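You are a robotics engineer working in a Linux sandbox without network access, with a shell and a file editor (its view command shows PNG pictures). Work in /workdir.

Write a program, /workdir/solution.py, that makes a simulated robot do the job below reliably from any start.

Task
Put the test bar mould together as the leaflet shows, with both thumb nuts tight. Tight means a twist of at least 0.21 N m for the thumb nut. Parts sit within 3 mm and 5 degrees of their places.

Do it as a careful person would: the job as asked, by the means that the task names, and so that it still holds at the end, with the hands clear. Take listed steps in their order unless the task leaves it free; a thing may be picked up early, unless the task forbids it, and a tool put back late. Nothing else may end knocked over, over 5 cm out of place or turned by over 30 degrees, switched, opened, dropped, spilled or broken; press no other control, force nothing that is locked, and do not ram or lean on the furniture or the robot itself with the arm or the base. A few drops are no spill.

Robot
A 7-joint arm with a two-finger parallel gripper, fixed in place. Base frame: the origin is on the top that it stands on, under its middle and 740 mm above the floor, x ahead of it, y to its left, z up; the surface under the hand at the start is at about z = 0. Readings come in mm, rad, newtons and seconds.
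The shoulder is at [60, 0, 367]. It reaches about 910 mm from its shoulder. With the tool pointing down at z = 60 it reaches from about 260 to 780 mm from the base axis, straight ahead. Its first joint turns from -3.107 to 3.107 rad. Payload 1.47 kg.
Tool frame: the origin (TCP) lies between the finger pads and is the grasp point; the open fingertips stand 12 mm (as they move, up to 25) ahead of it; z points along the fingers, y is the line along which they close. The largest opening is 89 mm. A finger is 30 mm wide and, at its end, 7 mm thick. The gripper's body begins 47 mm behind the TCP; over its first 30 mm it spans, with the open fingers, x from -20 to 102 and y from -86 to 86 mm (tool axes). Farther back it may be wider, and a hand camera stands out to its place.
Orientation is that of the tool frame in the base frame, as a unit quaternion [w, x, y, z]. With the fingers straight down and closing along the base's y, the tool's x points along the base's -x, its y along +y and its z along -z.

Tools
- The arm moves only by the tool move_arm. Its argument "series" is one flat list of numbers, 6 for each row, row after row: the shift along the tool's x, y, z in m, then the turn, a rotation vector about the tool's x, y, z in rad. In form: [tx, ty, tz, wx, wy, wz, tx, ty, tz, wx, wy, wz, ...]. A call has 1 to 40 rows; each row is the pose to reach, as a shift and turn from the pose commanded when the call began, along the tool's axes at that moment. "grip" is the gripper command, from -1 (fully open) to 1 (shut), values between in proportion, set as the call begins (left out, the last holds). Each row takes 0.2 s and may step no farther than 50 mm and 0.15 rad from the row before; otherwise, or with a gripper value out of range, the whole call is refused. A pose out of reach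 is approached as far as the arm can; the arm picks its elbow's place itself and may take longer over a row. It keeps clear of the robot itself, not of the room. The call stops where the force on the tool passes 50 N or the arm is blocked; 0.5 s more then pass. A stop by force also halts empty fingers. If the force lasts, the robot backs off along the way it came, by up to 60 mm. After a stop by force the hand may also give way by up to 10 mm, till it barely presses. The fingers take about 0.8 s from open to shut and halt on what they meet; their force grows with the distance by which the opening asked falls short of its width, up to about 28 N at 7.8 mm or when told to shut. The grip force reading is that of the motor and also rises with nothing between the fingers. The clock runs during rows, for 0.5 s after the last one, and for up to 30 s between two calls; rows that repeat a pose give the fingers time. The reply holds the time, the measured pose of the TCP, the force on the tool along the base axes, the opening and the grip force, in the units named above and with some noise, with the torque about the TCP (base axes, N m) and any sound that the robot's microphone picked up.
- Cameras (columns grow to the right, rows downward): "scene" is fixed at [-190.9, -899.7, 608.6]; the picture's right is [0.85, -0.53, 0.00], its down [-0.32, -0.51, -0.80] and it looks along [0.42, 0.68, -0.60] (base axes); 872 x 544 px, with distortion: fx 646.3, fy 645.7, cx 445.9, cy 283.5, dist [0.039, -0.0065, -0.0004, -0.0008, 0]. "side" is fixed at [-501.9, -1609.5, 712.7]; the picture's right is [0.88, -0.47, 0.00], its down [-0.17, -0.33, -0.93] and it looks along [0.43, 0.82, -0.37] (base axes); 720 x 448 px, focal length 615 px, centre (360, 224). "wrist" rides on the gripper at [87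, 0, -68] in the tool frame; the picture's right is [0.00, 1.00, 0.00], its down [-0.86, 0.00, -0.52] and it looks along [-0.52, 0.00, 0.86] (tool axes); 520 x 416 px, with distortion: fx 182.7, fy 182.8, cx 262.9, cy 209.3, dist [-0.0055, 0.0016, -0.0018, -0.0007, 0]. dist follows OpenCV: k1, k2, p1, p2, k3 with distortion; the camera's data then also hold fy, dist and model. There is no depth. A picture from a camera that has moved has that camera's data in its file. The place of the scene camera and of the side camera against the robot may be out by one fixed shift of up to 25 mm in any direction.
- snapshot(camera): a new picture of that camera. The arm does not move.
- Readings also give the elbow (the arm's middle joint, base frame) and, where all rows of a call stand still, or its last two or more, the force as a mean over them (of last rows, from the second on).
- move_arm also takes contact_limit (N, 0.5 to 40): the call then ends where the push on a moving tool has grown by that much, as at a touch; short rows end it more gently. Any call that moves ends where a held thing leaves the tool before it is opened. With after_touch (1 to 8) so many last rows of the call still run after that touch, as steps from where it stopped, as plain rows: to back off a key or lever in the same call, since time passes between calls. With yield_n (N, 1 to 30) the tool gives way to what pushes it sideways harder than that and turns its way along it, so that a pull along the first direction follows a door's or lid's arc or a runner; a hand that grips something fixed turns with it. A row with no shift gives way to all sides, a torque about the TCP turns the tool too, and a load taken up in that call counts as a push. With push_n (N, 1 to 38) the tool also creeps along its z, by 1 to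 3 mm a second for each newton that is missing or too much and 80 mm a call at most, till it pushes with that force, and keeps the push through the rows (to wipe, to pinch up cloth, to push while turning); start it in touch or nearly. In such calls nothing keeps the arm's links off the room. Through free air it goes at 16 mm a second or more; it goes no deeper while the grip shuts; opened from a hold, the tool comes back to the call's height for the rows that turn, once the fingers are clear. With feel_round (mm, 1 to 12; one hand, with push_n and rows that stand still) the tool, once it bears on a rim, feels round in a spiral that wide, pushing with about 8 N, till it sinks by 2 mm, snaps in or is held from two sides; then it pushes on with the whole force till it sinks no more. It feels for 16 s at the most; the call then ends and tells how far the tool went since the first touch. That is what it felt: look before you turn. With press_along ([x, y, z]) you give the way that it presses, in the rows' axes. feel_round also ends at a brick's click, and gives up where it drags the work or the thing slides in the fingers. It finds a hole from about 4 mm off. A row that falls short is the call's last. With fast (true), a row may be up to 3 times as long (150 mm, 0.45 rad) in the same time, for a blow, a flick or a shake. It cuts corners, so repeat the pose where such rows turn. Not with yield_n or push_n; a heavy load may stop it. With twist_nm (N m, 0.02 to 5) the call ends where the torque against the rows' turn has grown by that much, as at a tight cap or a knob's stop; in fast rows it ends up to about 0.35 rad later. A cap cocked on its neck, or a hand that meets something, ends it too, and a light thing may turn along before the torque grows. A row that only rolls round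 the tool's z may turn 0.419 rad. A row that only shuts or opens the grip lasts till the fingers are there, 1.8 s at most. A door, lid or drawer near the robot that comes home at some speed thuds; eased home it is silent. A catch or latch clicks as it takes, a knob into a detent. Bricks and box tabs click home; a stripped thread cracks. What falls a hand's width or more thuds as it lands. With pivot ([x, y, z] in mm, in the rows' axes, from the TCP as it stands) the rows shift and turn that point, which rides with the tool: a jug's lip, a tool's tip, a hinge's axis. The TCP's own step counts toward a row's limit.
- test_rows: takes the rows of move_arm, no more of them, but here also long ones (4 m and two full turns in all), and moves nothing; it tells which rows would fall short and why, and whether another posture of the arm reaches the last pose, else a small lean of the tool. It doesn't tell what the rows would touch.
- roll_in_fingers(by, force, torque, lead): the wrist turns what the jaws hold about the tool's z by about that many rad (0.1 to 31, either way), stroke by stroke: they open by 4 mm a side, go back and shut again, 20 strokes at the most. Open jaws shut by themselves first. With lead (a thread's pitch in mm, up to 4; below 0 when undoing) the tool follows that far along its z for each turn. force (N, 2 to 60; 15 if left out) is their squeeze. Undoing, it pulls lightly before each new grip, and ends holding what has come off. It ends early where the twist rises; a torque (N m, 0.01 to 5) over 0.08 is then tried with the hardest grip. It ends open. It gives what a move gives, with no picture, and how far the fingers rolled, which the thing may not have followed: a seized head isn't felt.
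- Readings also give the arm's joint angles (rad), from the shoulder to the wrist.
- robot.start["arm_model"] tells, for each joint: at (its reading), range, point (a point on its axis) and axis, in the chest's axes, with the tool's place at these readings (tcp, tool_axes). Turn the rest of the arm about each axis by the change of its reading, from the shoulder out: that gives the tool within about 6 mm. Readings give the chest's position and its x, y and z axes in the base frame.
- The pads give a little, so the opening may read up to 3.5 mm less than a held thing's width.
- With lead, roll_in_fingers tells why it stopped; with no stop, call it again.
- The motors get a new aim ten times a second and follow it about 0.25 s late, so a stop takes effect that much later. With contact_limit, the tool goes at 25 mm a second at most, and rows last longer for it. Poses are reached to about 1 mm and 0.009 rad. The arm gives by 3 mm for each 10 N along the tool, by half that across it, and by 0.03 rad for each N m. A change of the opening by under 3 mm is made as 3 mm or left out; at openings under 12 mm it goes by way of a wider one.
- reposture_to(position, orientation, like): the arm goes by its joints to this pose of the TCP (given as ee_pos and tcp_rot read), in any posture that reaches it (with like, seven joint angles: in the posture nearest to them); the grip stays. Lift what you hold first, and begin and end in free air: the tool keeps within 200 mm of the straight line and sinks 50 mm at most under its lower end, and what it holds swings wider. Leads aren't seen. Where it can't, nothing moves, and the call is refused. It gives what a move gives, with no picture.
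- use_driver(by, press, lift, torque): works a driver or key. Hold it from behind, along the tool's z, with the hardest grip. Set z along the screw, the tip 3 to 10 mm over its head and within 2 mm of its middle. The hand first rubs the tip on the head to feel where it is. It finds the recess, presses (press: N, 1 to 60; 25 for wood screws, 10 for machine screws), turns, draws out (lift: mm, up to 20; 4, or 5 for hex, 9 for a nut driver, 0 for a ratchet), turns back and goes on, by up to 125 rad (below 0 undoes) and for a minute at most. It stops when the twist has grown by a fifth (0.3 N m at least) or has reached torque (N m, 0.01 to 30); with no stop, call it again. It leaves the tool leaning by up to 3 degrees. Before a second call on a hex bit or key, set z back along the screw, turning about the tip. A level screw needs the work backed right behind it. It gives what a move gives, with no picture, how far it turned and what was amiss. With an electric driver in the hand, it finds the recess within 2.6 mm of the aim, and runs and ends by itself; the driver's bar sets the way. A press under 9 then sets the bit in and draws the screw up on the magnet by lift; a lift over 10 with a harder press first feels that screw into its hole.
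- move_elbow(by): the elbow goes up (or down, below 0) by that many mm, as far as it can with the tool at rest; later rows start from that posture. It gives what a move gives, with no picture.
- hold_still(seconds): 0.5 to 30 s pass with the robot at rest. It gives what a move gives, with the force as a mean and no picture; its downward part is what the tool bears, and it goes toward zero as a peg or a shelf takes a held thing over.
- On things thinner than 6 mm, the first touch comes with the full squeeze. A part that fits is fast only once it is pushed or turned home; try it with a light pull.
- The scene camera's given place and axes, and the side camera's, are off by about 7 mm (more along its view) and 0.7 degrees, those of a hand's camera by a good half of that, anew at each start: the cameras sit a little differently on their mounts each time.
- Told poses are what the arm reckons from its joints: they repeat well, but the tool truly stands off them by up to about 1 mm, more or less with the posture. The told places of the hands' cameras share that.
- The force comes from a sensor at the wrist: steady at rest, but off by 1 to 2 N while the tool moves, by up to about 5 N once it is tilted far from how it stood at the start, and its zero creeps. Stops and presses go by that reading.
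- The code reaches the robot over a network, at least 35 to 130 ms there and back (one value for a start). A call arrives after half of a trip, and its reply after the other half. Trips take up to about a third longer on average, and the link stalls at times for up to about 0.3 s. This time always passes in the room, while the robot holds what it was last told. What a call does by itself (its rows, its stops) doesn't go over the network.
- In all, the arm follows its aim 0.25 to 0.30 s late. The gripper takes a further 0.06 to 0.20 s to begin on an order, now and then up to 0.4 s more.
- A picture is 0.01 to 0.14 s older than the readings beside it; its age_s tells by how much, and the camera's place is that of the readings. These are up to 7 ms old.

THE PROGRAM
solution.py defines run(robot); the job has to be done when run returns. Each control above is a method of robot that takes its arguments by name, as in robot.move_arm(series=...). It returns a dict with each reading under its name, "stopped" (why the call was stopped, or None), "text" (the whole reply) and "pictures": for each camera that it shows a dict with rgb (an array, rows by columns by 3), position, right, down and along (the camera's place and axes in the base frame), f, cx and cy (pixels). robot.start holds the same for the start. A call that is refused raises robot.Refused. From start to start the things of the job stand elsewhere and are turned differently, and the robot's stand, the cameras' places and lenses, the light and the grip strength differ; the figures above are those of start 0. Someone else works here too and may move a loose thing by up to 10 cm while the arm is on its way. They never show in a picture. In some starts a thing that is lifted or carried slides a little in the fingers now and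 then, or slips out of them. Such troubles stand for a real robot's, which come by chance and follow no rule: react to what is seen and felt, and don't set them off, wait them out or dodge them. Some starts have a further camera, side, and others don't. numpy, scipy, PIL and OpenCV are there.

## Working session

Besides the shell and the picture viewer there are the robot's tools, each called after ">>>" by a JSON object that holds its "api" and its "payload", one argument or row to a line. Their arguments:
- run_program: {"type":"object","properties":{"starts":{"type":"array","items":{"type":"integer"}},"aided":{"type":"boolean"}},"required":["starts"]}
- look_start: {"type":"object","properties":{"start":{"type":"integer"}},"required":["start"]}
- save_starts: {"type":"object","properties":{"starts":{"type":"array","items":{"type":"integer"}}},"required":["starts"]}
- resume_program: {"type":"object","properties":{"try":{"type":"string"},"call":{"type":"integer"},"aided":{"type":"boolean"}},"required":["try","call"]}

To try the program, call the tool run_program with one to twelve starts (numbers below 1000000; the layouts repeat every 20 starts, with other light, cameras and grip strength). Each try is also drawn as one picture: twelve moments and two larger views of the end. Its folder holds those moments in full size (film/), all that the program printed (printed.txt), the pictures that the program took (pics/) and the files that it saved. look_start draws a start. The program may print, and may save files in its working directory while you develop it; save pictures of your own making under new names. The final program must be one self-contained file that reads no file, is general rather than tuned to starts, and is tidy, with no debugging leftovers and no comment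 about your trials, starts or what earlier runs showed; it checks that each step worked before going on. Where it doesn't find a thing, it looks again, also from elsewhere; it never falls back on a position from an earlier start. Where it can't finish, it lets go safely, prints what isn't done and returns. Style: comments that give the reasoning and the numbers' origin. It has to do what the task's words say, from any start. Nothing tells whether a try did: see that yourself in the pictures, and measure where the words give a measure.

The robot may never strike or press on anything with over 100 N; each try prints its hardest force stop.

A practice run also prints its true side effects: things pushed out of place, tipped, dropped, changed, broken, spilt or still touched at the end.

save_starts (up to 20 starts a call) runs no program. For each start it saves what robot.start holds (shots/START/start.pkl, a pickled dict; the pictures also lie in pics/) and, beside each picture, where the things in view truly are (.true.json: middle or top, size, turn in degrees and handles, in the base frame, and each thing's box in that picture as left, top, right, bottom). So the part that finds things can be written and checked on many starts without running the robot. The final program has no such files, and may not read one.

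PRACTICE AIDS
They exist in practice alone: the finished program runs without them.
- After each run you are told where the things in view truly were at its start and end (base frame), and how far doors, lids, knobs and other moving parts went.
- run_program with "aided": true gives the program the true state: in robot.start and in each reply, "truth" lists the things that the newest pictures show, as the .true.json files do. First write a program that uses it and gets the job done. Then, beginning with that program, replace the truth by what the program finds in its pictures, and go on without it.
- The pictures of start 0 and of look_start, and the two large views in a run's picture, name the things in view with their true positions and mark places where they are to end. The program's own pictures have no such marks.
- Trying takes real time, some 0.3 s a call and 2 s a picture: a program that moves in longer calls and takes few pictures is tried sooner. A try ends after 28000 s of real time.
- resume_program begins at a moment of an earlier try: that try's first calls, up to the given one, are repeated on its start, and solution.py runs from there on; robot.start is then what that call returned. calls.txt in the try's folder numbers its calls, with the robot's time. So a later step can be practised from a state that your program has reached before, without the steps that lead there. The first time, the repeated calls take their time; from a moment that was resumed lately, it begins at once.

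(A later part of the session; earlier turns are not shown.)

```bash
cd /workdir && ls && wc -l src/*.py && cat build.sh && cat src/a_geom.py src/b_robot.py
```

```text
__pycache__
ba0.npy
ba0.py
ba1.py
ba2.py
base1.py
build.sh
cam.py
core.py
dev_run.py
dev_survey.py
dev_x.py
fake.py
kin.py
lib0.py
mont.py
o1.txt
o2.txt
pics
runs
shots
solution.py
src
start0
t1.pkl
t1.py
t10.py
t11.py
t12.py
t13.py
t14.py
t2.py
t3.py
t4.py
t5.py
t6.py
t7.py
t8.py
t9.py
tab.py
v
  133 src/a_geom.py
  255 src/b_robot.py
  140 src/c_parts.py
  240 src/d_see.py
  214 src/e_scene.py
   80 src/f_plan.py
  164 src/g_job.py
 1226 total
#!/bin/bash
# usage: build.sh [-r TRY TIME] [extra dev files]   development build
R=""; if [ "$1" == "-r" ]; then R=$2; T=$3; shift 3; fi
cat src/[a-y]_*.py dev_run.py > solution.py
if [ -n "$R" ]; then python3 - "$R" "$T" >> solution.py <<'P'
import sys,base64,pickle,glob,numpy as np
r=glob.glob('runs/%s*'%sys.argv[1])[0]
print('STATE = %r'%base64.b64encode(open('%s/state_%s.pkl'%(r,sys.argv[2]),'rb').read()))
print('RANGE = %r'%np.array(pickle.load(open('shots/0/start.pkl','rb'))['arm_model']['range']).tolist())
print(r,[l.strip() for l in open(r+'/calls.txt') if abs(float(l.split()[1])-float(sys.argv[2]))<0.11],file=sys.stderr)
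P
fi
[ $# -gt 0 ] && cat "$@" >> solution.py; python3 -m py_compile solution.py && wc -l solution.py
"""Put the test bar mould together in the leaflet's order: end bars, dividers,
stop blocks, clamp straps, thumb nuts.

Every part is found in the hand camera's pictures by fitting its known edges.
Before a part goes in, it and the mould are measured in one picture, so the
errors of arm and camera cancel; it is then lowered under a force limit.
Lengths are in mm, angles in rad, poses are 4 x 4 matrices in the base frame.
"""
import collections
import contextlib
import copy
import heapq
import itertools
import math

import cv2
import numpy as np
from scipy.spatial.transform import Rotation

PI = math.pi


class Setback(Exception):
    """A step did not work; it can be tried again after a new look."""


# ------------------------------------------------------------------ geometry

def pose(x=0.0, y=0.0, z=0.0, yaw=0.0):
    c, s = math.cos(yaw), math.sin(yaw)
    return np.array([[c, -s, 0, x], [s, c, 0, y], [0, 0, 1, z], [0, 0, 0, 1.0]])


def twist(six):
    """The pose of a shift (first three) and a rotation vector (last three)."""
    out = np.eye(4)
    out[:3, :3] = Rotation.from_rotvec(six[3:]).as_matrix()
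    out[:3, 3] = six[:3]
    return out


def untwist(frame):
    return np.r_[frame[:3, 3], Rotation.from_matrix(frame[:3, :3]).as_rotvec()]


def inverse(frame):
    return np.linalg.inv(frame)


def carry(frame, points):
    return np.asarray(points, float) @ frame[:3, :3].T + frame[:3, 3]


def shifted(frame, x=0.0, y=0.0, z=0.0):
    return pose(x, y, z) @ frame


def heading(frame):
    return math.atan2(frame[1, 0], frame[0, 0])


def levelled(frame):
    return pose(*frame[:3, 3], heading(frame))


def distance(a, b):
    return float(np.linalg.norm(a[:3, 3] - b[:3, 3]))


def angle_between(a, b):
    return float(np.linalg.norm(untwist(inverse(a) @ b)[3:]))


def blend(a, b, share):
    return a @ twist(untwist(inverse(a) @ b) * share)


def pointing_down(x, y, z, yaw, pitch=0.0):
    """Tool pose with the camera towards yaw; pitch above 0 raises the camera
    and swings the fingertips to its side."""
    return pose(x, y, z, yaw) @ np.diag([1.0, -1, -1, 1]) @ twist([0, 0, 0, 0, pitch, 0])


def boxes(*spans):
    """Boxes (x0, x1, y0, y1, z0, z1) as matrices that map the cube [-1, 1]^3
    onto them, so that `frame @ boxes` moves them."""
    spans = np.array(spans, float).reshape(-1, 3, 2)
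    out = np.tile(np.eye(4), (len(spans), 1, 1))
    out[:, range(3), range(3)] = np.abs(spans[..., 1] - spans[..., 0]) / 2
    out[:, :3, 3] = spans.mean(2)
    return out


def joined(*groups):
    return np.concatenate([boxes(), *groups])


def clearance(first, second, enough=30.0):
    """The least gap between two sets of boxes, by separating axes."""
    offset = first[:, None, :3, 3] - second[None, :, :3, 3]
    size_a, size_b = (np.linalg.norm(g[:, :3, :3], axis=(1, 2)) for g in (first, second))
    i, j = np.nonzero(np.linalg.norm(offset, axis=2) < size_a[:, None] + size_b + enough)
    if not len(i):
        return enough
    a, b = first[i, :3, :3].transpose(0, 2, 1), second[j, :3, :3].transpose(0, 2, 1)
    axes = np.concatenate([a, b, np.cross(a[:, :, None], b[:, None]).reshape(-1, 9, 3) + 1e-9], 1)
    axes /= np.linalg.norm(axes, axis=2, keepdims=True)
    reach = np.abs(axes @ np.concatenate([a, b], 1).transpose(0, 2, 1)).sum(2)
    gaps = np.abs(axes @ offset[i, j][..., None])[..., 0] - reach
    return min(enough, float(gaps.max(1).min()))


def hidden(eye, points, solids, spare=1.5):
    """Which points lie behind a box; the last `spare` mm of a sight line are
    left out, so that a box does not hide its own visible edges."""
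    if not len(solids) or not len(points):
        return np.zeros(len(points), bool)
    to_cube = np.linalg.inv(solids)
    sight = points - eye
    start = (to_cube[:, :3, :3] @ eye + to_cube[:, :3, 3])[..., None]
    way = to_cube[:, :3, :3] @ sight.T + 1e-12
    low, high = (-0.995 - start) / way, (0.995 - start) / way
    enter, leave = np.minimum(low, high).max(1), np.maximum(low, high).min(1)
    return ((enter < leave) & (leave > 0) & (enter < 1 - spare / np.linalg.norm(sight, axis=1))).any(0)


def lowest(solids):
    return float((solids[:, 2, 3] - np.abs(solids[:, 2, :3]).sum(1)).min())



def show(a): return '(%.1f,%.1f,%.1f|%.1f)' % (*a[:3, 3], math.degrees(heading(a)))  #dev
def six(a): return '[%.2f %.2f %.2f|%.3f %.3f %.3f]' % tuple(untwist(a))  #dev

# ----------------------------------------------------------------- the robot

SHOULDER = np.array([60.0, 0.0, 367.0])
# Link lengths as robot.start["arm_model"] gives them: shoulder to elbow, elbow
# to wrist, wrist to TCP, each in the frame of the joint before it.
UPPER_ARM = np.array([52.5, 0.0, 293.0])
FOREARM = np.array([-77.5, 0.0, 342.5])
WRIST_TO_TCP = np.array([-76.0, 0.0, 247.0])
# The stand's slab overhangs the table, and a post rises from its back corner.
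SLAB = boxes((-140, 139, -131, 218, 68, 100))
POST_AT = np.array([-105.0, 185.0])
FULL_OPENING = 89.0


def tip_ahead(opening):
    """How far the fingertips stand ahead of the TCP: they swing on 55 mm links,
    from 12 mm when fully open to 25 mm."""
    return math.sqrt(55 ** 2 - (opening / 2 - 9) ** 2) - 30.0


def hand_boxes(opening):
    """The gripper's outline in the tool frame, as test_rows reckons with it."""
    half, tip = opening / 2, tip_ahead(opening)
    spans = [(-24, 24, -52, 52, -72, -47), (-38, 38, -53, 53, -160, -72),    # body
             (-56, -38, -18, 18, -128, -72), (-48, 48, -48, 48, -295, -160),  # back box, wrist
             (68, 109, -16, 16, -105, -60), (38, 90, -8, 8, -130, -85)]       # camera, stalk
    for side in (-1, 1):
        spans += [(-15, 15, side * half, side * (half + 8), tip - 7, tip),
                  (-15, 15, side * half, side * (half + 13), -10, tip - 7),
                  (-15, 15, side * half, side * (half + 21), -20, -10),
                  (-17, 17, side * half * 0.8, side * (40 + 0.27 * opening), -30, -20),
                  (-17, 17, side * half * 0.6, side * (55 + 0.38 * opening), -100, -30)]
    return boxes(*spans)


def stand_boxes(tool):
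    """The slab, and the arm's round column as a box that faces the tool."""
    towards = math.atan2(tool[1, 3], tool[0, 3] - SHOULDER[0])
    return joined(SLAB, pose(*SHOULDER[:2], 0, towards) @ boxes((-60, 66, -52, 52, 100, 440)))


def about(axis, angles):
    """Rotation matrices about y (axis 1) or z (axis 2) for an array of angles."""
    angles = np.asarray(angles, float)
    i, j = (axis + 1) % 3, (axis + 2) % 3
    out = np.zeros(angles.shape + (3, 3))
    out[..., axis, axis] = 1
    out[..., i, i] = out[..., j, j] = np.cos(angles)
    out[..., j, i] = np.sin(angles)
    out[..., i, j] = -np.sin(angles)
    return out


def forward(q):
    """Tool poses and elbow places for rows of joint angles."""
    upper = about(2, q[:, 0]) @ about(1, q[:, 1]) @ about(2, q[:, 2])
    fore = upper @ about(1, q[:, 3])
    wrist = fore @ about(2, q[:, 4]) @ about(1, q[:, 5])
    elbow = SHOULDER + upper @ UPPER_ARM
    tool = np.tile(np.eye(4), (len(q), 1, 1))
    tool[:, :3, :3] = wrist @ about(2, q[:, 6] + PI)
    tool[:, :3, 3] = elbow + fore @ FOREARM + wrist @ WRIST_TO_TCP
    return tool, elbow


def postures(tool, limits):
    """All postures that reach a tool pose, and a cost for each. The last joint
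    is the free one: given its angle, the other six follow in closed form."""
    q7 = np.arange(limits[6, 0], limits[6, 1], 0.02)
    wrist = tool[:3, :3] @ about(2, -q7 - PI)
    span = tool[:3, 3] - wrist @ WRIST_TO_TCP - SHOULDER
    upper_len, fore_len = np.linalg.norm(UPPER_ARM), np.linalg.norm(FOREARM)
    bend = ((span ** 2).sum(1) - upper_len ** 2 - fore_len ** 2) / (2 * upper_len * fore_len)
    q4 = np.arccos(np.clip(bend, -1, 1)) + math.acos(UPPER_ARM @ FOREARM / (upper_len * fore_len))
    in_fore = about(1, -q4) @ UPPER_ARM + FOREARM
    in_wrist = np.einsum('nij,ni->nj', wrist, span)
    sine = -in_wrist[:, 1] / in_fore[:, 0]
    real = (np.abs(bend) < 1) & (np.abs(sine) < 1)
    found = []
    for q5 in (np.arcsin(np.clip(sine, -1, 1)), PI - np.arcsin(np.clip(sine, -1, 1))):
        q6 = (np.arctan2(in_fore[:, 0] * np.cos(q5), in_fore[:, 2])
              - np.arctan2(in_wrist[:, 0], in_wrist[:, 2]))
        upper = wrist @ about(1, -q6) @ about(2, -q5) @ about(1, -q4)
        for sign in (1, -1):
            found.append(np.c_[np.arctan2(sign * upper[:, 1, 2], sign * upper[:, 0, 2]),
                               sign * np.arccos(np.clip(upper[:, 2, 2], -1, 1)),
                               np.arctan2(sign * upper[:, 2, 1], -sign * upper[:, 2, 0]),
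                               q4, q5, q6, q7][real])
    q = (np.concatenate(found) + PI) % (2 * PI) - PI
    room = np.minimum(q - limits[:, 0], limits[:, 1] - q)
    q, room = q[room.min(1) > 0.045], room[room.min(1) > 0.045]
    elbow = forward(q)[1]
    bulge = SHOULDER + 75 * np.c_[-np.sin(q[:, 0]), np.cos(q[:, 0]), np.zeros(len(q))]
    housing = carry(tool, [(0, 0, z) for z in (-130, -210, -290)])
    to_housing = np.linalg.norm(bulge[:, None] - housing, axis=2).min(1)
    # Wanted: room in every joint, little twist, the shoulder's bulge away from the
    # wrist, and the elbow high, clear of the post and not swung back (a wall may be near).
    cost = ((np.maximum(0, 1 - room / [0.3, 0.3, 0.3, 0.15, 0.3, 0.3, 0.35]) ** 2).sum(1) * 3
            + 0.5 * q[:, 2] ** 2 + 0.08 * q[:, 4] ** 2 + (np.maximum(0, 180 - to_housing) / 22) ** 2
            + (np.maximum(0, 430 - elbow[:, 2]) / 70) ** 2
            + (np.maximum(0, 190 - np.linalg.norm(elbow[:, :2] - POST_AT, axis=1)) / 40) ** 2
            + 3 * np.maximum(0, -q[:, 1] - 0.5) ** 2 + 4 * np.maximum(0, 0.45 - q[:, 3]))
    return q, cost


def keeps_clear(tools, carried, obstacles):
    """Whether a path of tool poses keeps `carried` (boxes in the tool frame) 8 mm
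    off everything, or as far as at its ends, without tipping it much further."""
    gaps = [clearance(tool @ carried, joined(obstacles, stand_boxes(tool)), 9) for tool in tools]
    lean = np.arccos(np.clip(-tools[:, 2, 2], -1, 1))
    return min(gaps) > min(8, gaps[0] - 1, gaps[-1] - 1) and lean.max() < max(lean[0], lean[-1]) + 0.75


class Arm:
    """Moves in the base frame. `aim` is the pose last commanded, `tool` the one read."""

    def __init__(self, robot):
        self.robot = robot
        self.limits = np.array(robot.start["arm_model"]["range"], float)
        self.read(robot.start)
        self.aim = self.tool

    def read(self, reply):
        self.tool = np.eye(4)
        self.tool[:3, :3] = Rotation.from_quat(np.roll(reply["tcp_rot"], -1)).as_matrix()
        self.tool[:3, 3] = reply["ee_pos"]
        self.joints = np.array(reply["joint angles"], float)
        self.force = np.array(reply["force"], float)
        self.torque = np.array(reply["torque"], float)
        self.opening = reply["finger_gap"]
        self.stopped = reply["stopped"]
        self.text = reply["text"]

    def series(self, rows):
        units = [1e-3, 1e-3, 1e-3, 1, 1, 1]
        return [float(v) for row in rows for v in untwist(inverse(self.aim) @ row) * units]

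    def move(self, *goals, step=30.0, opening=None, **options):
        """Straight lines through the goals; True if nothing stopped the call."""
        rows, last = [], self.aim
        for goal in goals:
            count = max(1, math.ceil(max(distance(last, goal) / step, angle_between(last, goal) / 0.13)))
            rows += [blend(last, goal, k / count) for k in range(1, count + 1)]
            last = goal
        if opening is not None:
            options["grip"] = float(np.clip(1 - 2 * opening / FULL_OPENING, -1, 1))
        while rows:
            # A call's rows are turns from its start, so 20 keep well under half a turn.
            now, rows = rows[:20], rows[20:]
            self.read(self.robot.move_arm(series=self.series(now), **options))
            if self.stopped:
                self.aim = self.aim_after_stop(now[-1])
                return False
            self.aim = now[-1]
            # A row that falls short ends the call without a stop.
            if distance(self.aim, self.tool) > 6 or angle_between(self.aim, self.tool) > 0.05:
                print('SHORT', self.text[:300])  #dev
                self.aim = self.tool
                return False
        return True

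    def aim_after_stop(self, goal):
        way = goal[:3, 3] - self.aim[:3, 3]
        if "row's line" not in self.stopped or not way.any():
            return self.tool
        return blend(self.aim, goal, way @ (self.tool[:3, 3] - self.aim[:3, 3]) / (way @ way))

    def grip(self, opening):
        self.move(self.aim, opening=opening)

    def strain(self, tool):
        """The cost of the best posture for a pose; infinite if out of reach."""
        return postures(tool, self.limits)[1].min(initial=math.inf)

    def can_move(self, *goals):
        """The robot's own word on whether it gets there in straight lines."""
        self.text = self.robot.test_rows(series=self.series(goals))["text"]
        return "every row is in reach" in self.text

    def allows(self, tool):
        """Its word on whether some posture holds this pose clear of itself."""
        return self.can_move(tool) or "another posture" in self.text

    def sweeps(self, start, goal, like, carried, obstacles):
        """Postures for `goal` whose joint sweep from `start` is clear, best first;
        with `like`, those near that posture."""
        q, cost = postures(goal, self.limits)
        for other, weight in ((start, 0.06), (start if like is None else like, 0.03 if like is None else 0.6)):
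            cost = cost + weight * ((q - other) ** 2 * [1, 1, 1, 1, 1, 1, 0.3]).sum(1)
        limit = cost.min(initial=math.inf) + 4
        for _ in range(4):
            if not (cost < limit).any():
                return
            best = q[cost.argmin()]
            count = int(np.abs(best - start).max() / 0.08) + 3
            if keeps_clear(forward(np.linspace(start, best, count))[0], carried, obstacles):
                yield best
            cost[np.abs(q - best).max(1) < 0.9] = math.inf

    def routes(self, goal):
        """Routes as lists of (pose, posture to be like), the shortest first. Close to
        its column the arm is folded tight and can't turn the wrist over, so the
        others leave in the present posture and come back in the last one."""
        q, cost = postures(goal, self.limits)
        if not len(q):
            return
        ends, first, last = [self.aim, goal], self.joints, q[cost.argmin()]
        radius = [math.hypot(*(t[:2, 3] - SHOULDER[:2])) for t in ends]
        bearing = [math.atan2(t[1, 3], t[0, 3] - SHOULDER[0]) for t in ends]
        yield [(goal, None)]
        for lift, least in ((25, 260), (70, 320), (70, 0), (130, 290), (230, 330)):
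            way = []
            for share in (0, 0.5, 1):
                point = blend(*ends, share)
                r, b = max(least, np.interp(share, [0, 1], radius)), np.interp(share, [0, 1], bearing)
                point[:3, 3] = SHOULDER[0] + r * math.cos(b), r * math.sin(b), point[2, 3] + lift
                way.append(point)
            out, middle, back, end = zip(way + [goal], (first, None, last, last))
            yield from ([back, end], [out, (goal, None)], [out, back, end], [out, middle, back, end])

    def travel(self, goal, load, obstacles):
        """Go through free air, by the joints where that works, since it resets the posture."""
        carried = joined(hand_boxes(self.opening), load)
        if distance(self.aim, goal) < 60 and angle_between(self.aim, goal) < 0.2 and self.slide(goal, carried, obstacles):
            return
        for route in self.routes(goal):
            joints = self.joints
            for point, like in route:
                joints = None if joints is None else next(self.sweeps(joints, point, like, carried, obstacles), None)
            if joints is not None and all(self.hop(point, like, carried, obstacles) for point, like in route):
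                return
        print('joints', self.joints.round(2))  #dev
        raise Setback("no clear way to %s" % goal[:3, 3].round())

    def hop(self, goal, like, carried, obstacles):
        for posture in self.sweeps(self.joints, goal, like, carried, obstacles):
            with contextlib.suppress(self.robot.Refused):
                self.reposture(goal, posture)
                return True
        return distance(self.aim, goal) < 150 and self.slide(goal, carried, obstacles)

    def slide(self, goal, carried, obstacles):
        """Go in a straight line if that is clear and the robot says that it can."""
        line = np.array([blend(self.aim, goal, share) for share in np.linspace(0, 1, 9)])
        return keeps_clear(line, carried, obstacles) and self.can_move(goal) and self.move(goal)

    def reposture(self, goal, like):
        turn = np.roll(Rotation.from_matrix(goal[:3, :3]).as_quat(), 1)
        self.read(self.robot.reposture_to(position=goal[:3, 3].tolist(), orientation=turn.tolist(),
                                          like=like.tolist()))
        self.aim = self.tool if self.stopped else goal
        if self.stopped:
            raise Setback("stopped on the way: %s" % self.stopped)
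```

```bash
cd /workdir && cat src/c_parts.py src/f_plan.py src/g_job.py dev_run.py
```

```text
# ----------------------------------------------------------------- the parts
# Sizes were measured in the hand camera's pictures. A part's frame has its
# origin in the middle of its underside and x along its length.

PLATE_TOP = 18.0
BAR_HEIGHT = 22.0
STUD_X = 77.0
DOWEL_Y = 62.0
SLOT_PITCH = 26.0
SHORT_PINS = ((40.0, -39.0), (15.0, -13.0), (-10.0, 13.0))
STUD_TOP, DOWEL_TOP, SHORT_PIN_TOP = 65.0, 53.0, 32.0
HOLDER_FLOOR = 11.5


def line(start, end, depth=0.0, spacing=4.0):
    """Edge samples, as rows of place, direction and the depth of the side face below."""
    start, way = np.array(start, float), np.subtract(end, start, dtype=float)
    length = np.linalg.norm(way)
    count = max(2, round(length / spacing))
    margin = min(2.0, length * 0.36) / length
    shares = np.linspace(margin, 1 - margin, count)[:, None]
    return np.c_[start + shares * way, np.tile(way / length, (count, 1)), np.full(count, depth)]


def ring(x, y, z, radius, count=14, depth=0.0):
    a = np.arange(count) * 2 * PI / count
    return np.c_[x + radius * np.cos(a), y + radius * np.sin(a), np.full(count, z),
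                 -np.sin(a), np.cos(a), np.zeros(count), np.full(count, depth)]


def outline(corners, z, depth, spacing=4.0):
    """The edges of a top face, counter-clockwise, so that outside is to their right."""
    return np.vstack([line((*a, z), (*b, z), depth, spacing)
                      for a, b in zip(corners, corners[1:] + corners[:1])])


def oblong(x, y):
    return [(-x, -y), (x, -y), (x, y), (-x, y)]


def uprights(x, y, low, high, spacing=4.0):
    return np.vstack([line((*c, low), (*c, high), 0, spacing) for c in oblong(x, y)])


def three_holes(z, radius):
    return np.vstack([ring(x, 0, z, radius) for x in (-DOWEL_Y, 0, DOWEL_Y)])


class Shape:
    """A kind of thing. edges: what to see (the first group is searched for).
    solids: boxes to avoid. period: the turn after which it is the same again.
    colour: ranges for tint(). width, opening: the fingers on it and round it.
    depths, offsets: where they may take it, below its top and off its middle."""

    def __init__(self, name, edges, solids, period, colour=None, width=0.0, opening=0.0, depths=(), offsets=()):
        self.name, self.edges, self.solids, self.period = name, np.vstack(edges), solids, period
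        self.sketch = edges[0][::1 + len(edges[0]) // 80]
        self.colour, self.width, self.opening, self.depths = colour, width, opening, depths
        self.offsets = [0] + [sign * offset for offset in offsets for sign in (1, -1)]
        self.length, self.height = 2 * solids[0, 0, 0], solids[0, 2, 3] + solids[0, 2, 2]


def assembled(parts):
    """The plate as one shape with the (shape, seat) parts that are in place. Only
    bars and straps sit snugly enough for their edges to tell where it is."""
    mould = copy.copy(PLATE)
    for shape, seat in parts:
        mould.solids = joined(mould.solids, seat @ shape.solids)
        if shape in (BAR, STRAP):
            rows = shape.edges
            mould.edges = np.vstack([mould.edges, np.c_[carry(seat, rows[:, :3]), rows[:, 3:6] @ seat[:3, :3].T, rows[:, 6]]])
    return mould


def slotted_outline():
    corners = [(-74.8, -17), (74.8, -17), (74.8, 16.3)]
    for x in np.arange(2, -3, -1) * SLOT_PITCH:
        corners += [(x + 4.2, 16.3), (x + 4.2, 11), (x - 4.2, 11), (x - 4.2, 16.3)]
    return corners + [(-74.8, 16.3)]


def pin_boxes(places, top):
    return boxes(*[(x - 3, x + 3, y - 3, y + 3, PLATE_TOP, top) for x, y in places])


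STUDS = [(x, 0) for x in (-STUD_X, STUD_X)]
DOWELS = list(itertools.product((-STUD_X, STUD_X), (-DOWEL_Y, DOWEL_Y)))
# Against the beige table, steel and the cream dividers are a little blue.
GREY, CREAM = ((-0.14, 0.03), (0.04, 0.25)), ((-0.14, 0.05), (0.0, 0.2))
BLUE, RED, BRASS = ((-2, -0.2), (0.3, 2)), ((0.45, 3), (-0.4, 0.3)), ((-0.08, 0.3), (-1.2, -0.2))
PLATE = Shape("base plate", [outline(oblong(105, 80), PLATE_TOP, PLATE_TOP)],
              joined(boxes((-105, 105, -80, 80, 0, PLATE_TOP)), pin_boxes(STUDS, STUD_TOP),
                     pin_boxes(DOWELS, DOWEL_TOP), pin_boxes(SHORT_PINS, SHORT_PIN_TOP)), PI, GREY)
BAR = Shape("end bar", [outline(slotted_outline(), BAR_HEIGHT, BAR_HEIGHT), three_holes(BAR_HEIGHT, 3.5)],
            boxes((-74.8, 74.8, -17, 16.3, 0, BAR_HEIGHT)), 2 * PI, GREY, 34, 46, (18, 12), (8, 16, 26, 40))
STRAP = Shape("clamp strap", [outline(oblong(74.8, 17), 10, 10), three_holes(10, 3.7)],
              boxes((-74.8, 74.8, -17, 17, 0, 10)), PI, BLUE, 34, 46, (8.3,), (8, 16, 26, 40, 55))
DIVIDER = Shape("divider", [outline(oblong(65, 2.9), 22, 22), uprights(65, 2.9, 5, 22, 6),
                            line((-65, -2, 0), (-65, 2, 0)), line((65, -2, 0), (65, 2, 0))],
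                boxes((-65, 65, -2.9, 2.9, 0, 22)), PI, CREAM, 6, 15, (12, 7), (7, 21, 32, 45, 56))
BLOCK = Shape("stop block", [outline(oblong(9, 9), 38, 38, 3), outline(oblong(9, 9), 0, 0, 3), uprights(9, 9, 0, 38)],
              boxes((-9, 9, -9, 9, 0, 38)), PI / 2, RED, 18, 30, (13.5, 9, 28), (4, 7))
NUT = Shape("thumb nut", [ring(0, 0, 18, 13.5, 28, 12), ring(0, 0, 18, 3.2)],
            boxes((-12, 12, -12, 12, 0, 18)), PI / 6, BRASS, 27, 40, (12, 16))
HOLDER = Shape("divider holder", [outline(oblong(50, 85), 19, 19)], boxes((-50, 50, -85, 85, 0, 19)), PI)
# The leaflet is a 420 x 306 mm card that leans back at 60 degrees on a 193 mm
# foot; its origin is in the middle of its lower edge, y away from the reader.
LEAFLET_FACE = twist([0, 0, 0, PI / 3, 0, 0])
LEAFLET_CORNERS = carry(LEAFLET_FACE, [(-210, 0, 0), (210, 0, 0), (210, 306, 0), (-210, 306, 0)])
LEAFLET = Shape("leaflet", [np.vstack([line(a, b, 0, 20 if a[2] == b[2] else 35) for a, b in
                                       zip(LEAFLET_CORNERS, np.roll(LEAFLET_CORNERS, 1, 0))])],
                joined(LEAFLET_FACE @ boxes((-210, 210, 0, 306, -3, 0)), boxes((-180, 180, 95, 195, 0, 150))),
                2 * PI)


class Part:
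    def __init__(self, shape, at):
        self.shape, self.at = shape, at

    @property
    def solids(self):
        return self.at @ self.shape.solids


def solids_of(parts):
    return joined(*[part.solids for part in parts])


def seats():
    """The leaflet's steps: each shape with its seats in the plate's frame. The
    bars' slots (their +y side) face the middle."""
    ends = [(STUD_X, PI / 2), (-STUD_X, -PI / 2)]
    on_bars = PLATE_TOP + BAR_HEIGHT
    return [(BAR, [pose(x, 0, PLATE_TOP, yaw) for x, yaw in ends]),
            (DIVIDER, [pose(0, k * SLOT_PITCH, PLATE_TOP) for k in range(-2, 3)]),
            (BLOCK, [pose(x, y, PLATE_TOP) for x, y in SHORT_PINS]),
            (STRAP, [pose(x, 0, on_bars, yaw) for x, yaw in ends]),
            (NUT, [pose(x, 0, STUD_TOP) for x, _ in ends])]


# ------------------------------------------------------------------ planning

# Fingertips and loads travel at this height, 20 mm over the studs.
CARRY = 85.0
PITCHES = (0, 0.15, -0.15, 0.3, -0.3, 0.5, -0.5, 0.7, -0.7, 0.9, -0.9)

# The part, its pose as the hold sees it, the tool's pose in its frame, and
# the pose in the plate's frame to bring it to.
Plan = collections.namedtuple("Plan", "part start hold goal")


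def holds(shape):
    """The ways to hold a shape, as (cost, tool pose in its frame), best first:
    deep, in the middle and upright."""
    found = []
    pad = np.array([(x, 0, -z) for x in range(-15, 16, 3) for z in range(0, 25)], float)
    for (rank, depth), offset, pitch in itertools.product(enumerate(shape.depths), shape.offsets, PITCHES):
        # A pitched fingertip leads with a corner; what counts is where the pad bears.
        tips = pointing_down(0, 0, shape.height - depth + 15 * abs(math.sin(pitch)), 0, pitch)
        points = carry(tips, pad)
        bearing = points[points[:, 2] < shape.height, 0].mean()
        hold = shifted(tips, x=offset - bearing) @ pose(z=-tip_ahead(shape.width))
        cost = 0.6 * rank + (offset / (0.2 * shape.length)) ** 2 + 8 * pitch ** 2
        # A part that is not the same after a half turn can be held from either end.
        found += [(cost, pose(yaw=turn) @ hold) for turn in ((0, PI) if shape.period > PI else (0,))]
    return sorted(found, key=lambda pair: pair[0])


def at_height(tool, carried, height):
    """The tool pose moved up or down till the lowest thing it carries is at a height."""
    return shifted(tool, z=height - lowest(tool @ carried))


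class Planner:
    """Chooses how to take a part so that it can also be put where it belongs."""

    def __init__(self, arm, scene):
        self.arm, self.scene = arm, scene

    def effort(self, tool, hand, others):
        """The cost of coming straight down to a tool pose; infinite if the hand
        would touch something or the arm can't do it."""
        way = [blend(tool, at_height(tool, hand, CARRY + 25), share) for share in (0, 0.15, 0.4, 1)]
        gap = min(min(clearance(t @ hand, others, 6), clearance(t @ hand, stand_boxes(t), 6) - 0.5) for t in way)
        if gap < 1:
            return math.inf
        return ((6 - gap) / 3) ** 2 + max(self.arm.strain(way[0]), self.arm.strain(way[-1]))

    def choose(self, parts, goals):
        """The cheapest plan that takes one of some like parts to one of the goals
        (cost, pose in the plate's frame), or None: a best-first search."""
        shape, scene = parts[0].shape, self.scene
        hand = joined(hand_boxes(shape.opening), hand_boxes(shape.width))
        turns = [pose(yaw=k * shape.period) for k in range(round(2 * PI / shape.period))]
        order, refused = itertools.count(), set()

        def best(places, frame, hold, others):
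            rated = [(cost + self.effort(frame @ at @ turn @ hold, hand, others), at @ turn)
                     for cost, at in places for turn in turns]
            return sorted((pair for pair in rated if pair[0] < math.inf), key=lambda pair: pair[0])[:3]

        def allowed(tool):
            if tool.tobytes() in refused or not self.arm.allows(tool):
                refused.add(tool.tobytes())
            return tool.tobytes() not in refused

        queue = [(cost, next(order), hold, None) for cost, hold in holds(shape)]
        while queue:
            cost, _, hold, plan = heapq.heappop(queue)
            if plan and allowed(scene.plate.at @ plan.goal @ hold) and allowed(plan.start @ hold):
                print('plan %.1f' % cost, show(plan.start), six(inverse(pointing_down(0, 0, 0, 0)) @ hold), show(plan.goal), len(refused))  #dev
                return plan
            if not plan:
                ends = best(goals, scene.plate.at, hold, scene.solids(*parts))
                for part in parts if ends else ():
                    starts = best([(0, part.at)], np.eye(4), hold, scene.solids(part))
                    for (taking, start), (putting, goal) in itertools.product(starts, ends):
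                        heapq.heappush(queue, (cost + taking + putting, next(order), hold, Plan(part, start, hold, goal)))
        return None

# ------------------------------------------------------------------- the job

# How far a held part may seem off in its own axes: the camera's place is good to
# about 1 mm, and the part can slide and swing between the pads.
IN_HAND = (2, 1.5, 1, 0.002, 0.03, 0.003)
# How far the mould may seem off in a picture: the arm's errors lift and tilt it a little.
AS_SEEN = (3, 3, 1.5, 0.004, 0.004, 0.02)
# The height at which each kind first meets the mould on its way down.
ENTRY = {BAR: STUD_TOP, STRAP: STUD_TOP, NUT: STUD_TOP, DIVIDER: PLATE_TOP + BAR_HEIGHT,
         BLOCK: PLATE_TOP + BAR_HEIGHT}
# Chamfers catch an error of a good millimetre. If a part does not go in, it is
# tried that much to each side, turned a little, and then twice as far out.
NUDGES = ([pose(), pose()] + [pose(1.2 * math.sin(a), 1.2 * math.cos(a)) for a in (0, PI, PI / 2, -PI / 2)]
          + [pose(yaw=0.018), pose(yaw=-0.018)]
          + [pose(2.2 * math.sin(a), 2.2 * math.cos(a)) for a in np.arange(8) * 3 * PI / 4])


class Job:
    def __init__(self, robot):
        self.robot = robot
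        self.arm = Arm(robot)
        self.scene = Scene(robot, self.arm)
        self.planner = Planner(self.arm, self.scene)
        self.held = self.hold = None

    def load(self):
        """The held part's boxes in the tool frame."""
        return inverse(self.hold) @ self.held.shape.solids if self.held else boxes()

    def carried(self):
        return joined(hand_boxes(self.arm.opening), self.load())

    def travel(self, tool):
        self.arm.travel(at_height(tool, self.carried(), CARRY), self.load(), self.scene.obstacles(self.held))

    def rise(self):
        """Straight up to the carrying height, by way of a side step if the slab is above."""
        carried, start = self.carried(), self.arm.aim
        top = at_height(start, carried, max(CARRY, lowest(start @ carried)))
        for reach, way in itertools.product((0, 25, 50, 90), np.arange(8) * PI / 4):
            x, y = reach * math.cos(way), reach * math.sin(way)
            low = shifted(start, z=27)
            corners = [low, shifted(low, x, y), shifted(top, x, y)]
            steps = [blend(a, b, k / 4) for a, b in zip(corners, corners[1:]) for k in range(5)]
            if all(clearance(t @ self.load(), SLAB) > 4 for t in steps) if self.held else True:
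                return self.arm.move(*(corners if reach else [top]), step=15)

    def take(self, plan):
        """Pick a part up. It is looked at from above and again between the open
        fingers, since someone may move it while the hand is on its way."""
        arm, scene, (part, start, hold, _) = self.arm, self.scene, plan
        shape, part.at = part.shape, start
        self.travel(start @ hold)
        view = scene.look()
        scene.confirm(view, part)
        if distance(start @ hold, part.at @ hold) > 5:
            raise Setback("the %s lies differently than planned for" % shape.name)
        target = view.to_arm @ part.at @ hold
        arm.move(at_height(target, self.carried(), CARRY), at_height(target, self.carried(), 50), step=15)
        if not arm.move(target, step=5, contact_limit=6):
            raise Setback("the fingers met something at the %s" % shape.name)
        view = scene.look()
        scene.confirm(view, part)
        held_at = inverse(part.at) @ view.tool
        if np.abs(held_at[:2, 3] - hold[:2, 3]).max() > 3:
            raise Setback("the %s has shifted" % shape.name)
        arm.grip(0)
        print('grip %.1f' % arm.opening, arm.force, six(inverse(hold) @ held_at))  #dev
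        if abs(arm.opening - shape.width) > 3.5:
            arm.grip(shape.opening)
            raise Setback("the fingers missed the %s" % shape.name)
        # Closing centres the part and squares it to the pads.
        self.held, self.hold = part, shifted(hold, *(held_at[:3, 3] - hold[:3, 3]) * [1, 0, 1])
        scene.loose.remove(part)
        self.rise()

    def measure(self, views):
        """Add a picture to those of this visit to the mould; it gives the part's place
        in the hand and, with the others, the mould's place under it."""
        scene, part = self.scene, self.held
        view = scene.look()
        part.at = view.tool @ inverse(self.hold)
        old = part.at  #dev
        fit([part], [view], IN_HAND, boxes())
        self.hold = inverse(part.at) @ view.tool
        print('hand', six(inverse(old) @ part.at), '%.2f %d' % match(part, [view], boxes()), end=' ')  #dev
        view.mask(part.solids)
        views.append(view)
        others = joined(SLAB, scene.solids(scene.plate))
        mould = Part(scene.plate.shape, scene.plate.at)
        fit([mould], [views[0], view][:len(views)], AS_SEEN, others)
        print('plate', six(inverse(scene.plate.at) @ mould.at), '%.2f %d' % match(mould, [view], others))  #dev
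        return view.to_arm @ mould.at

    def insert(self, goal):
        """Lower the held part to a pose in the plate's frame."""
        arm, scene, shape, views = self.arm, self.scene, self.held.shape, []
        over = pose(z=ENTRY[shape] + 5 - goal[2, 3]) @ goal
        # The first look is from over the plate's middle, where edges show on both
        # sides, and a little farther from the robot, where the arm has more room.
        aside = scene.plate.at @ shifted(goal, x=-goal[0, 3]) @ self.hold
        outward = aside[:2, 3] - SHOULDER[:2]
        self.travel(shifted(aside, *(25 * outward / np.linalg.norm(outward))))
        plate = self.measure(views)
        self.travel(plate @ goal @ self.hold)
        for nudge in NUDGES:
            arm.move(plate @ over @ self.hold, step=10)
            plate = self.measure(views)
            arm.move(plate @ pose(z=-2) @ over @ nudge @ self.hold)
            target = plate @ goal @ nudge @ self.hold
            arm.move(shifted(target, z=-1.5), step=2, contact_limit=5)
            short = arm.tool[2, 3] - target[2, 3]
            print('down short %.1f' % short, arm.force, six(inverse(plate @ goal) @ arm.tool @ inverse(self.hold)), bool(arm.stopped))  #dev
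            if shape is NUT: dump(self, 'nut down'); raise SystemExit  #dev
            if short < 4:
                return
        raise Setback("the %s did not go in" % shape.name)

    def release(self):
        self.arm.grip(self.held.shape.opening)
        self.held = None
        self.rise()

    def fill(self, shape, seat):
        scene = self.scene
        goals = [(0, seat)] + ([(z / 3, pose(z=z) @ seat) for z in (4, 8, 12, 15)] if shape is DIVIDER else [])
        for _ in range(5):
            try:
                scene.search()
                self.arm.grip(shape.opening)
                plan = self.planner.choose([part for part in scene.loose if part.shape is shape], goals)
                if not plan:
                    raise SystemExit  #dev
                self.take(plan)
                self.insert(plan.goal)
                self.release()
                scene.place(shape, seat)
                return
            except Setback as trouble:
                print("Trying again:", trouble)
                if self.held: raise  #dev
                self.rise()
        raise Setback("a %s could not be put in" % shape.name)

    def assemble(self):
        scene = self.scene
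        scene.survey()
        for shape, places in seats():
            # Seats near the robot are the hardest, so they get the choice of parts.
            for seat in sorted(places, key=lambda at: (scene.plate.at @ at)[0, 3]):
                if any(k is shape and distance(at, seat) < 5 for k, at in scene.placed): continue  #dev
                dump(self, shape.name)  #dev
                self.fill(shape, seat)


def run(robot):
    job = Job(robot)
    try:
        job.assemble()
    except Setback as trouble:
        print("Not done:", trouble)
    except SystemExit:  #dev
        pass  #dev

import pickle, base64
STATE = None
class Counted:
    refs = 0
    def __init__(s, r): s.r, s.start, s.Refused, s.time, s.truth = r, r.start, r.Refused, r.start['time_s'], {}; s.last = r.start
    def __getattr__(s, n):
        def f(**k):
            try: out = getattr(s.r, n)(**k)
            except s.Refused as e:
                s.refs += 1; s.refs < 8 and print('REF', *([np.round(k['position']), np.round(k['like'], 1), np.round(s.last['joint angles'], 1)] if 'like' in k else [n, str(e)[:200]])); raise
            s.time = out.get('time_s', s.time); s.last = out
            return out
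        return f
SH = {s.name: s for s in (PLATE, BAR, STRAP, DIVIDER, BLOCK, NUT, HOLDER, LEAFLET)}
def dump(job, tag=''):
    sc = job.scene; d = lambda p: p and (p.shape.name, p.at)
    pickle.dump(dict(m=sc.mount, t=sc.told_mount, one=[d(p) for p in (sc.plate, sc.leaflet, sc.holder, job.held)], loose=[d(p) for p in sc.loose],
                     placed=[(k.name, a) for k, a in sc.placed], aim=job.arm.aim, hold=job.hold), open('state_%.1f.pkl' % job.robot.time, 'wb'))
    print('== %s @%.1f' % (tag, job.robot.time), job.robot.refs or ''); job.robot.refs = 0
def restore(job):
    s = pickle.loads(base64.b64decode(STATE)); sc = job.scene; u = lambda p: p and Part(SH[p[0]], p[1])
    sc.mount, sc.told_mount, job.arm.aim, job.hold = s['m'], s['t'], s['aim'], s['hold']
    sc.plate, sc.leaflet, sc.holder, job.held = map(u, s['one']); sc.loose = [u(p) for p in s['loose']]; [sc.place(SH[k], a) for k, a in s['placed']]
    sc.survey = lambda: None; sc.last_seen = sc.plate.at[:3, 3]
_Job = Job
def Job(robot):
    if STATE: robot.start.setdefault('arm_model', {'range': RANGE})
    job = _Job(Counted(robot))
    if STATE: restore(job)
    return job
```

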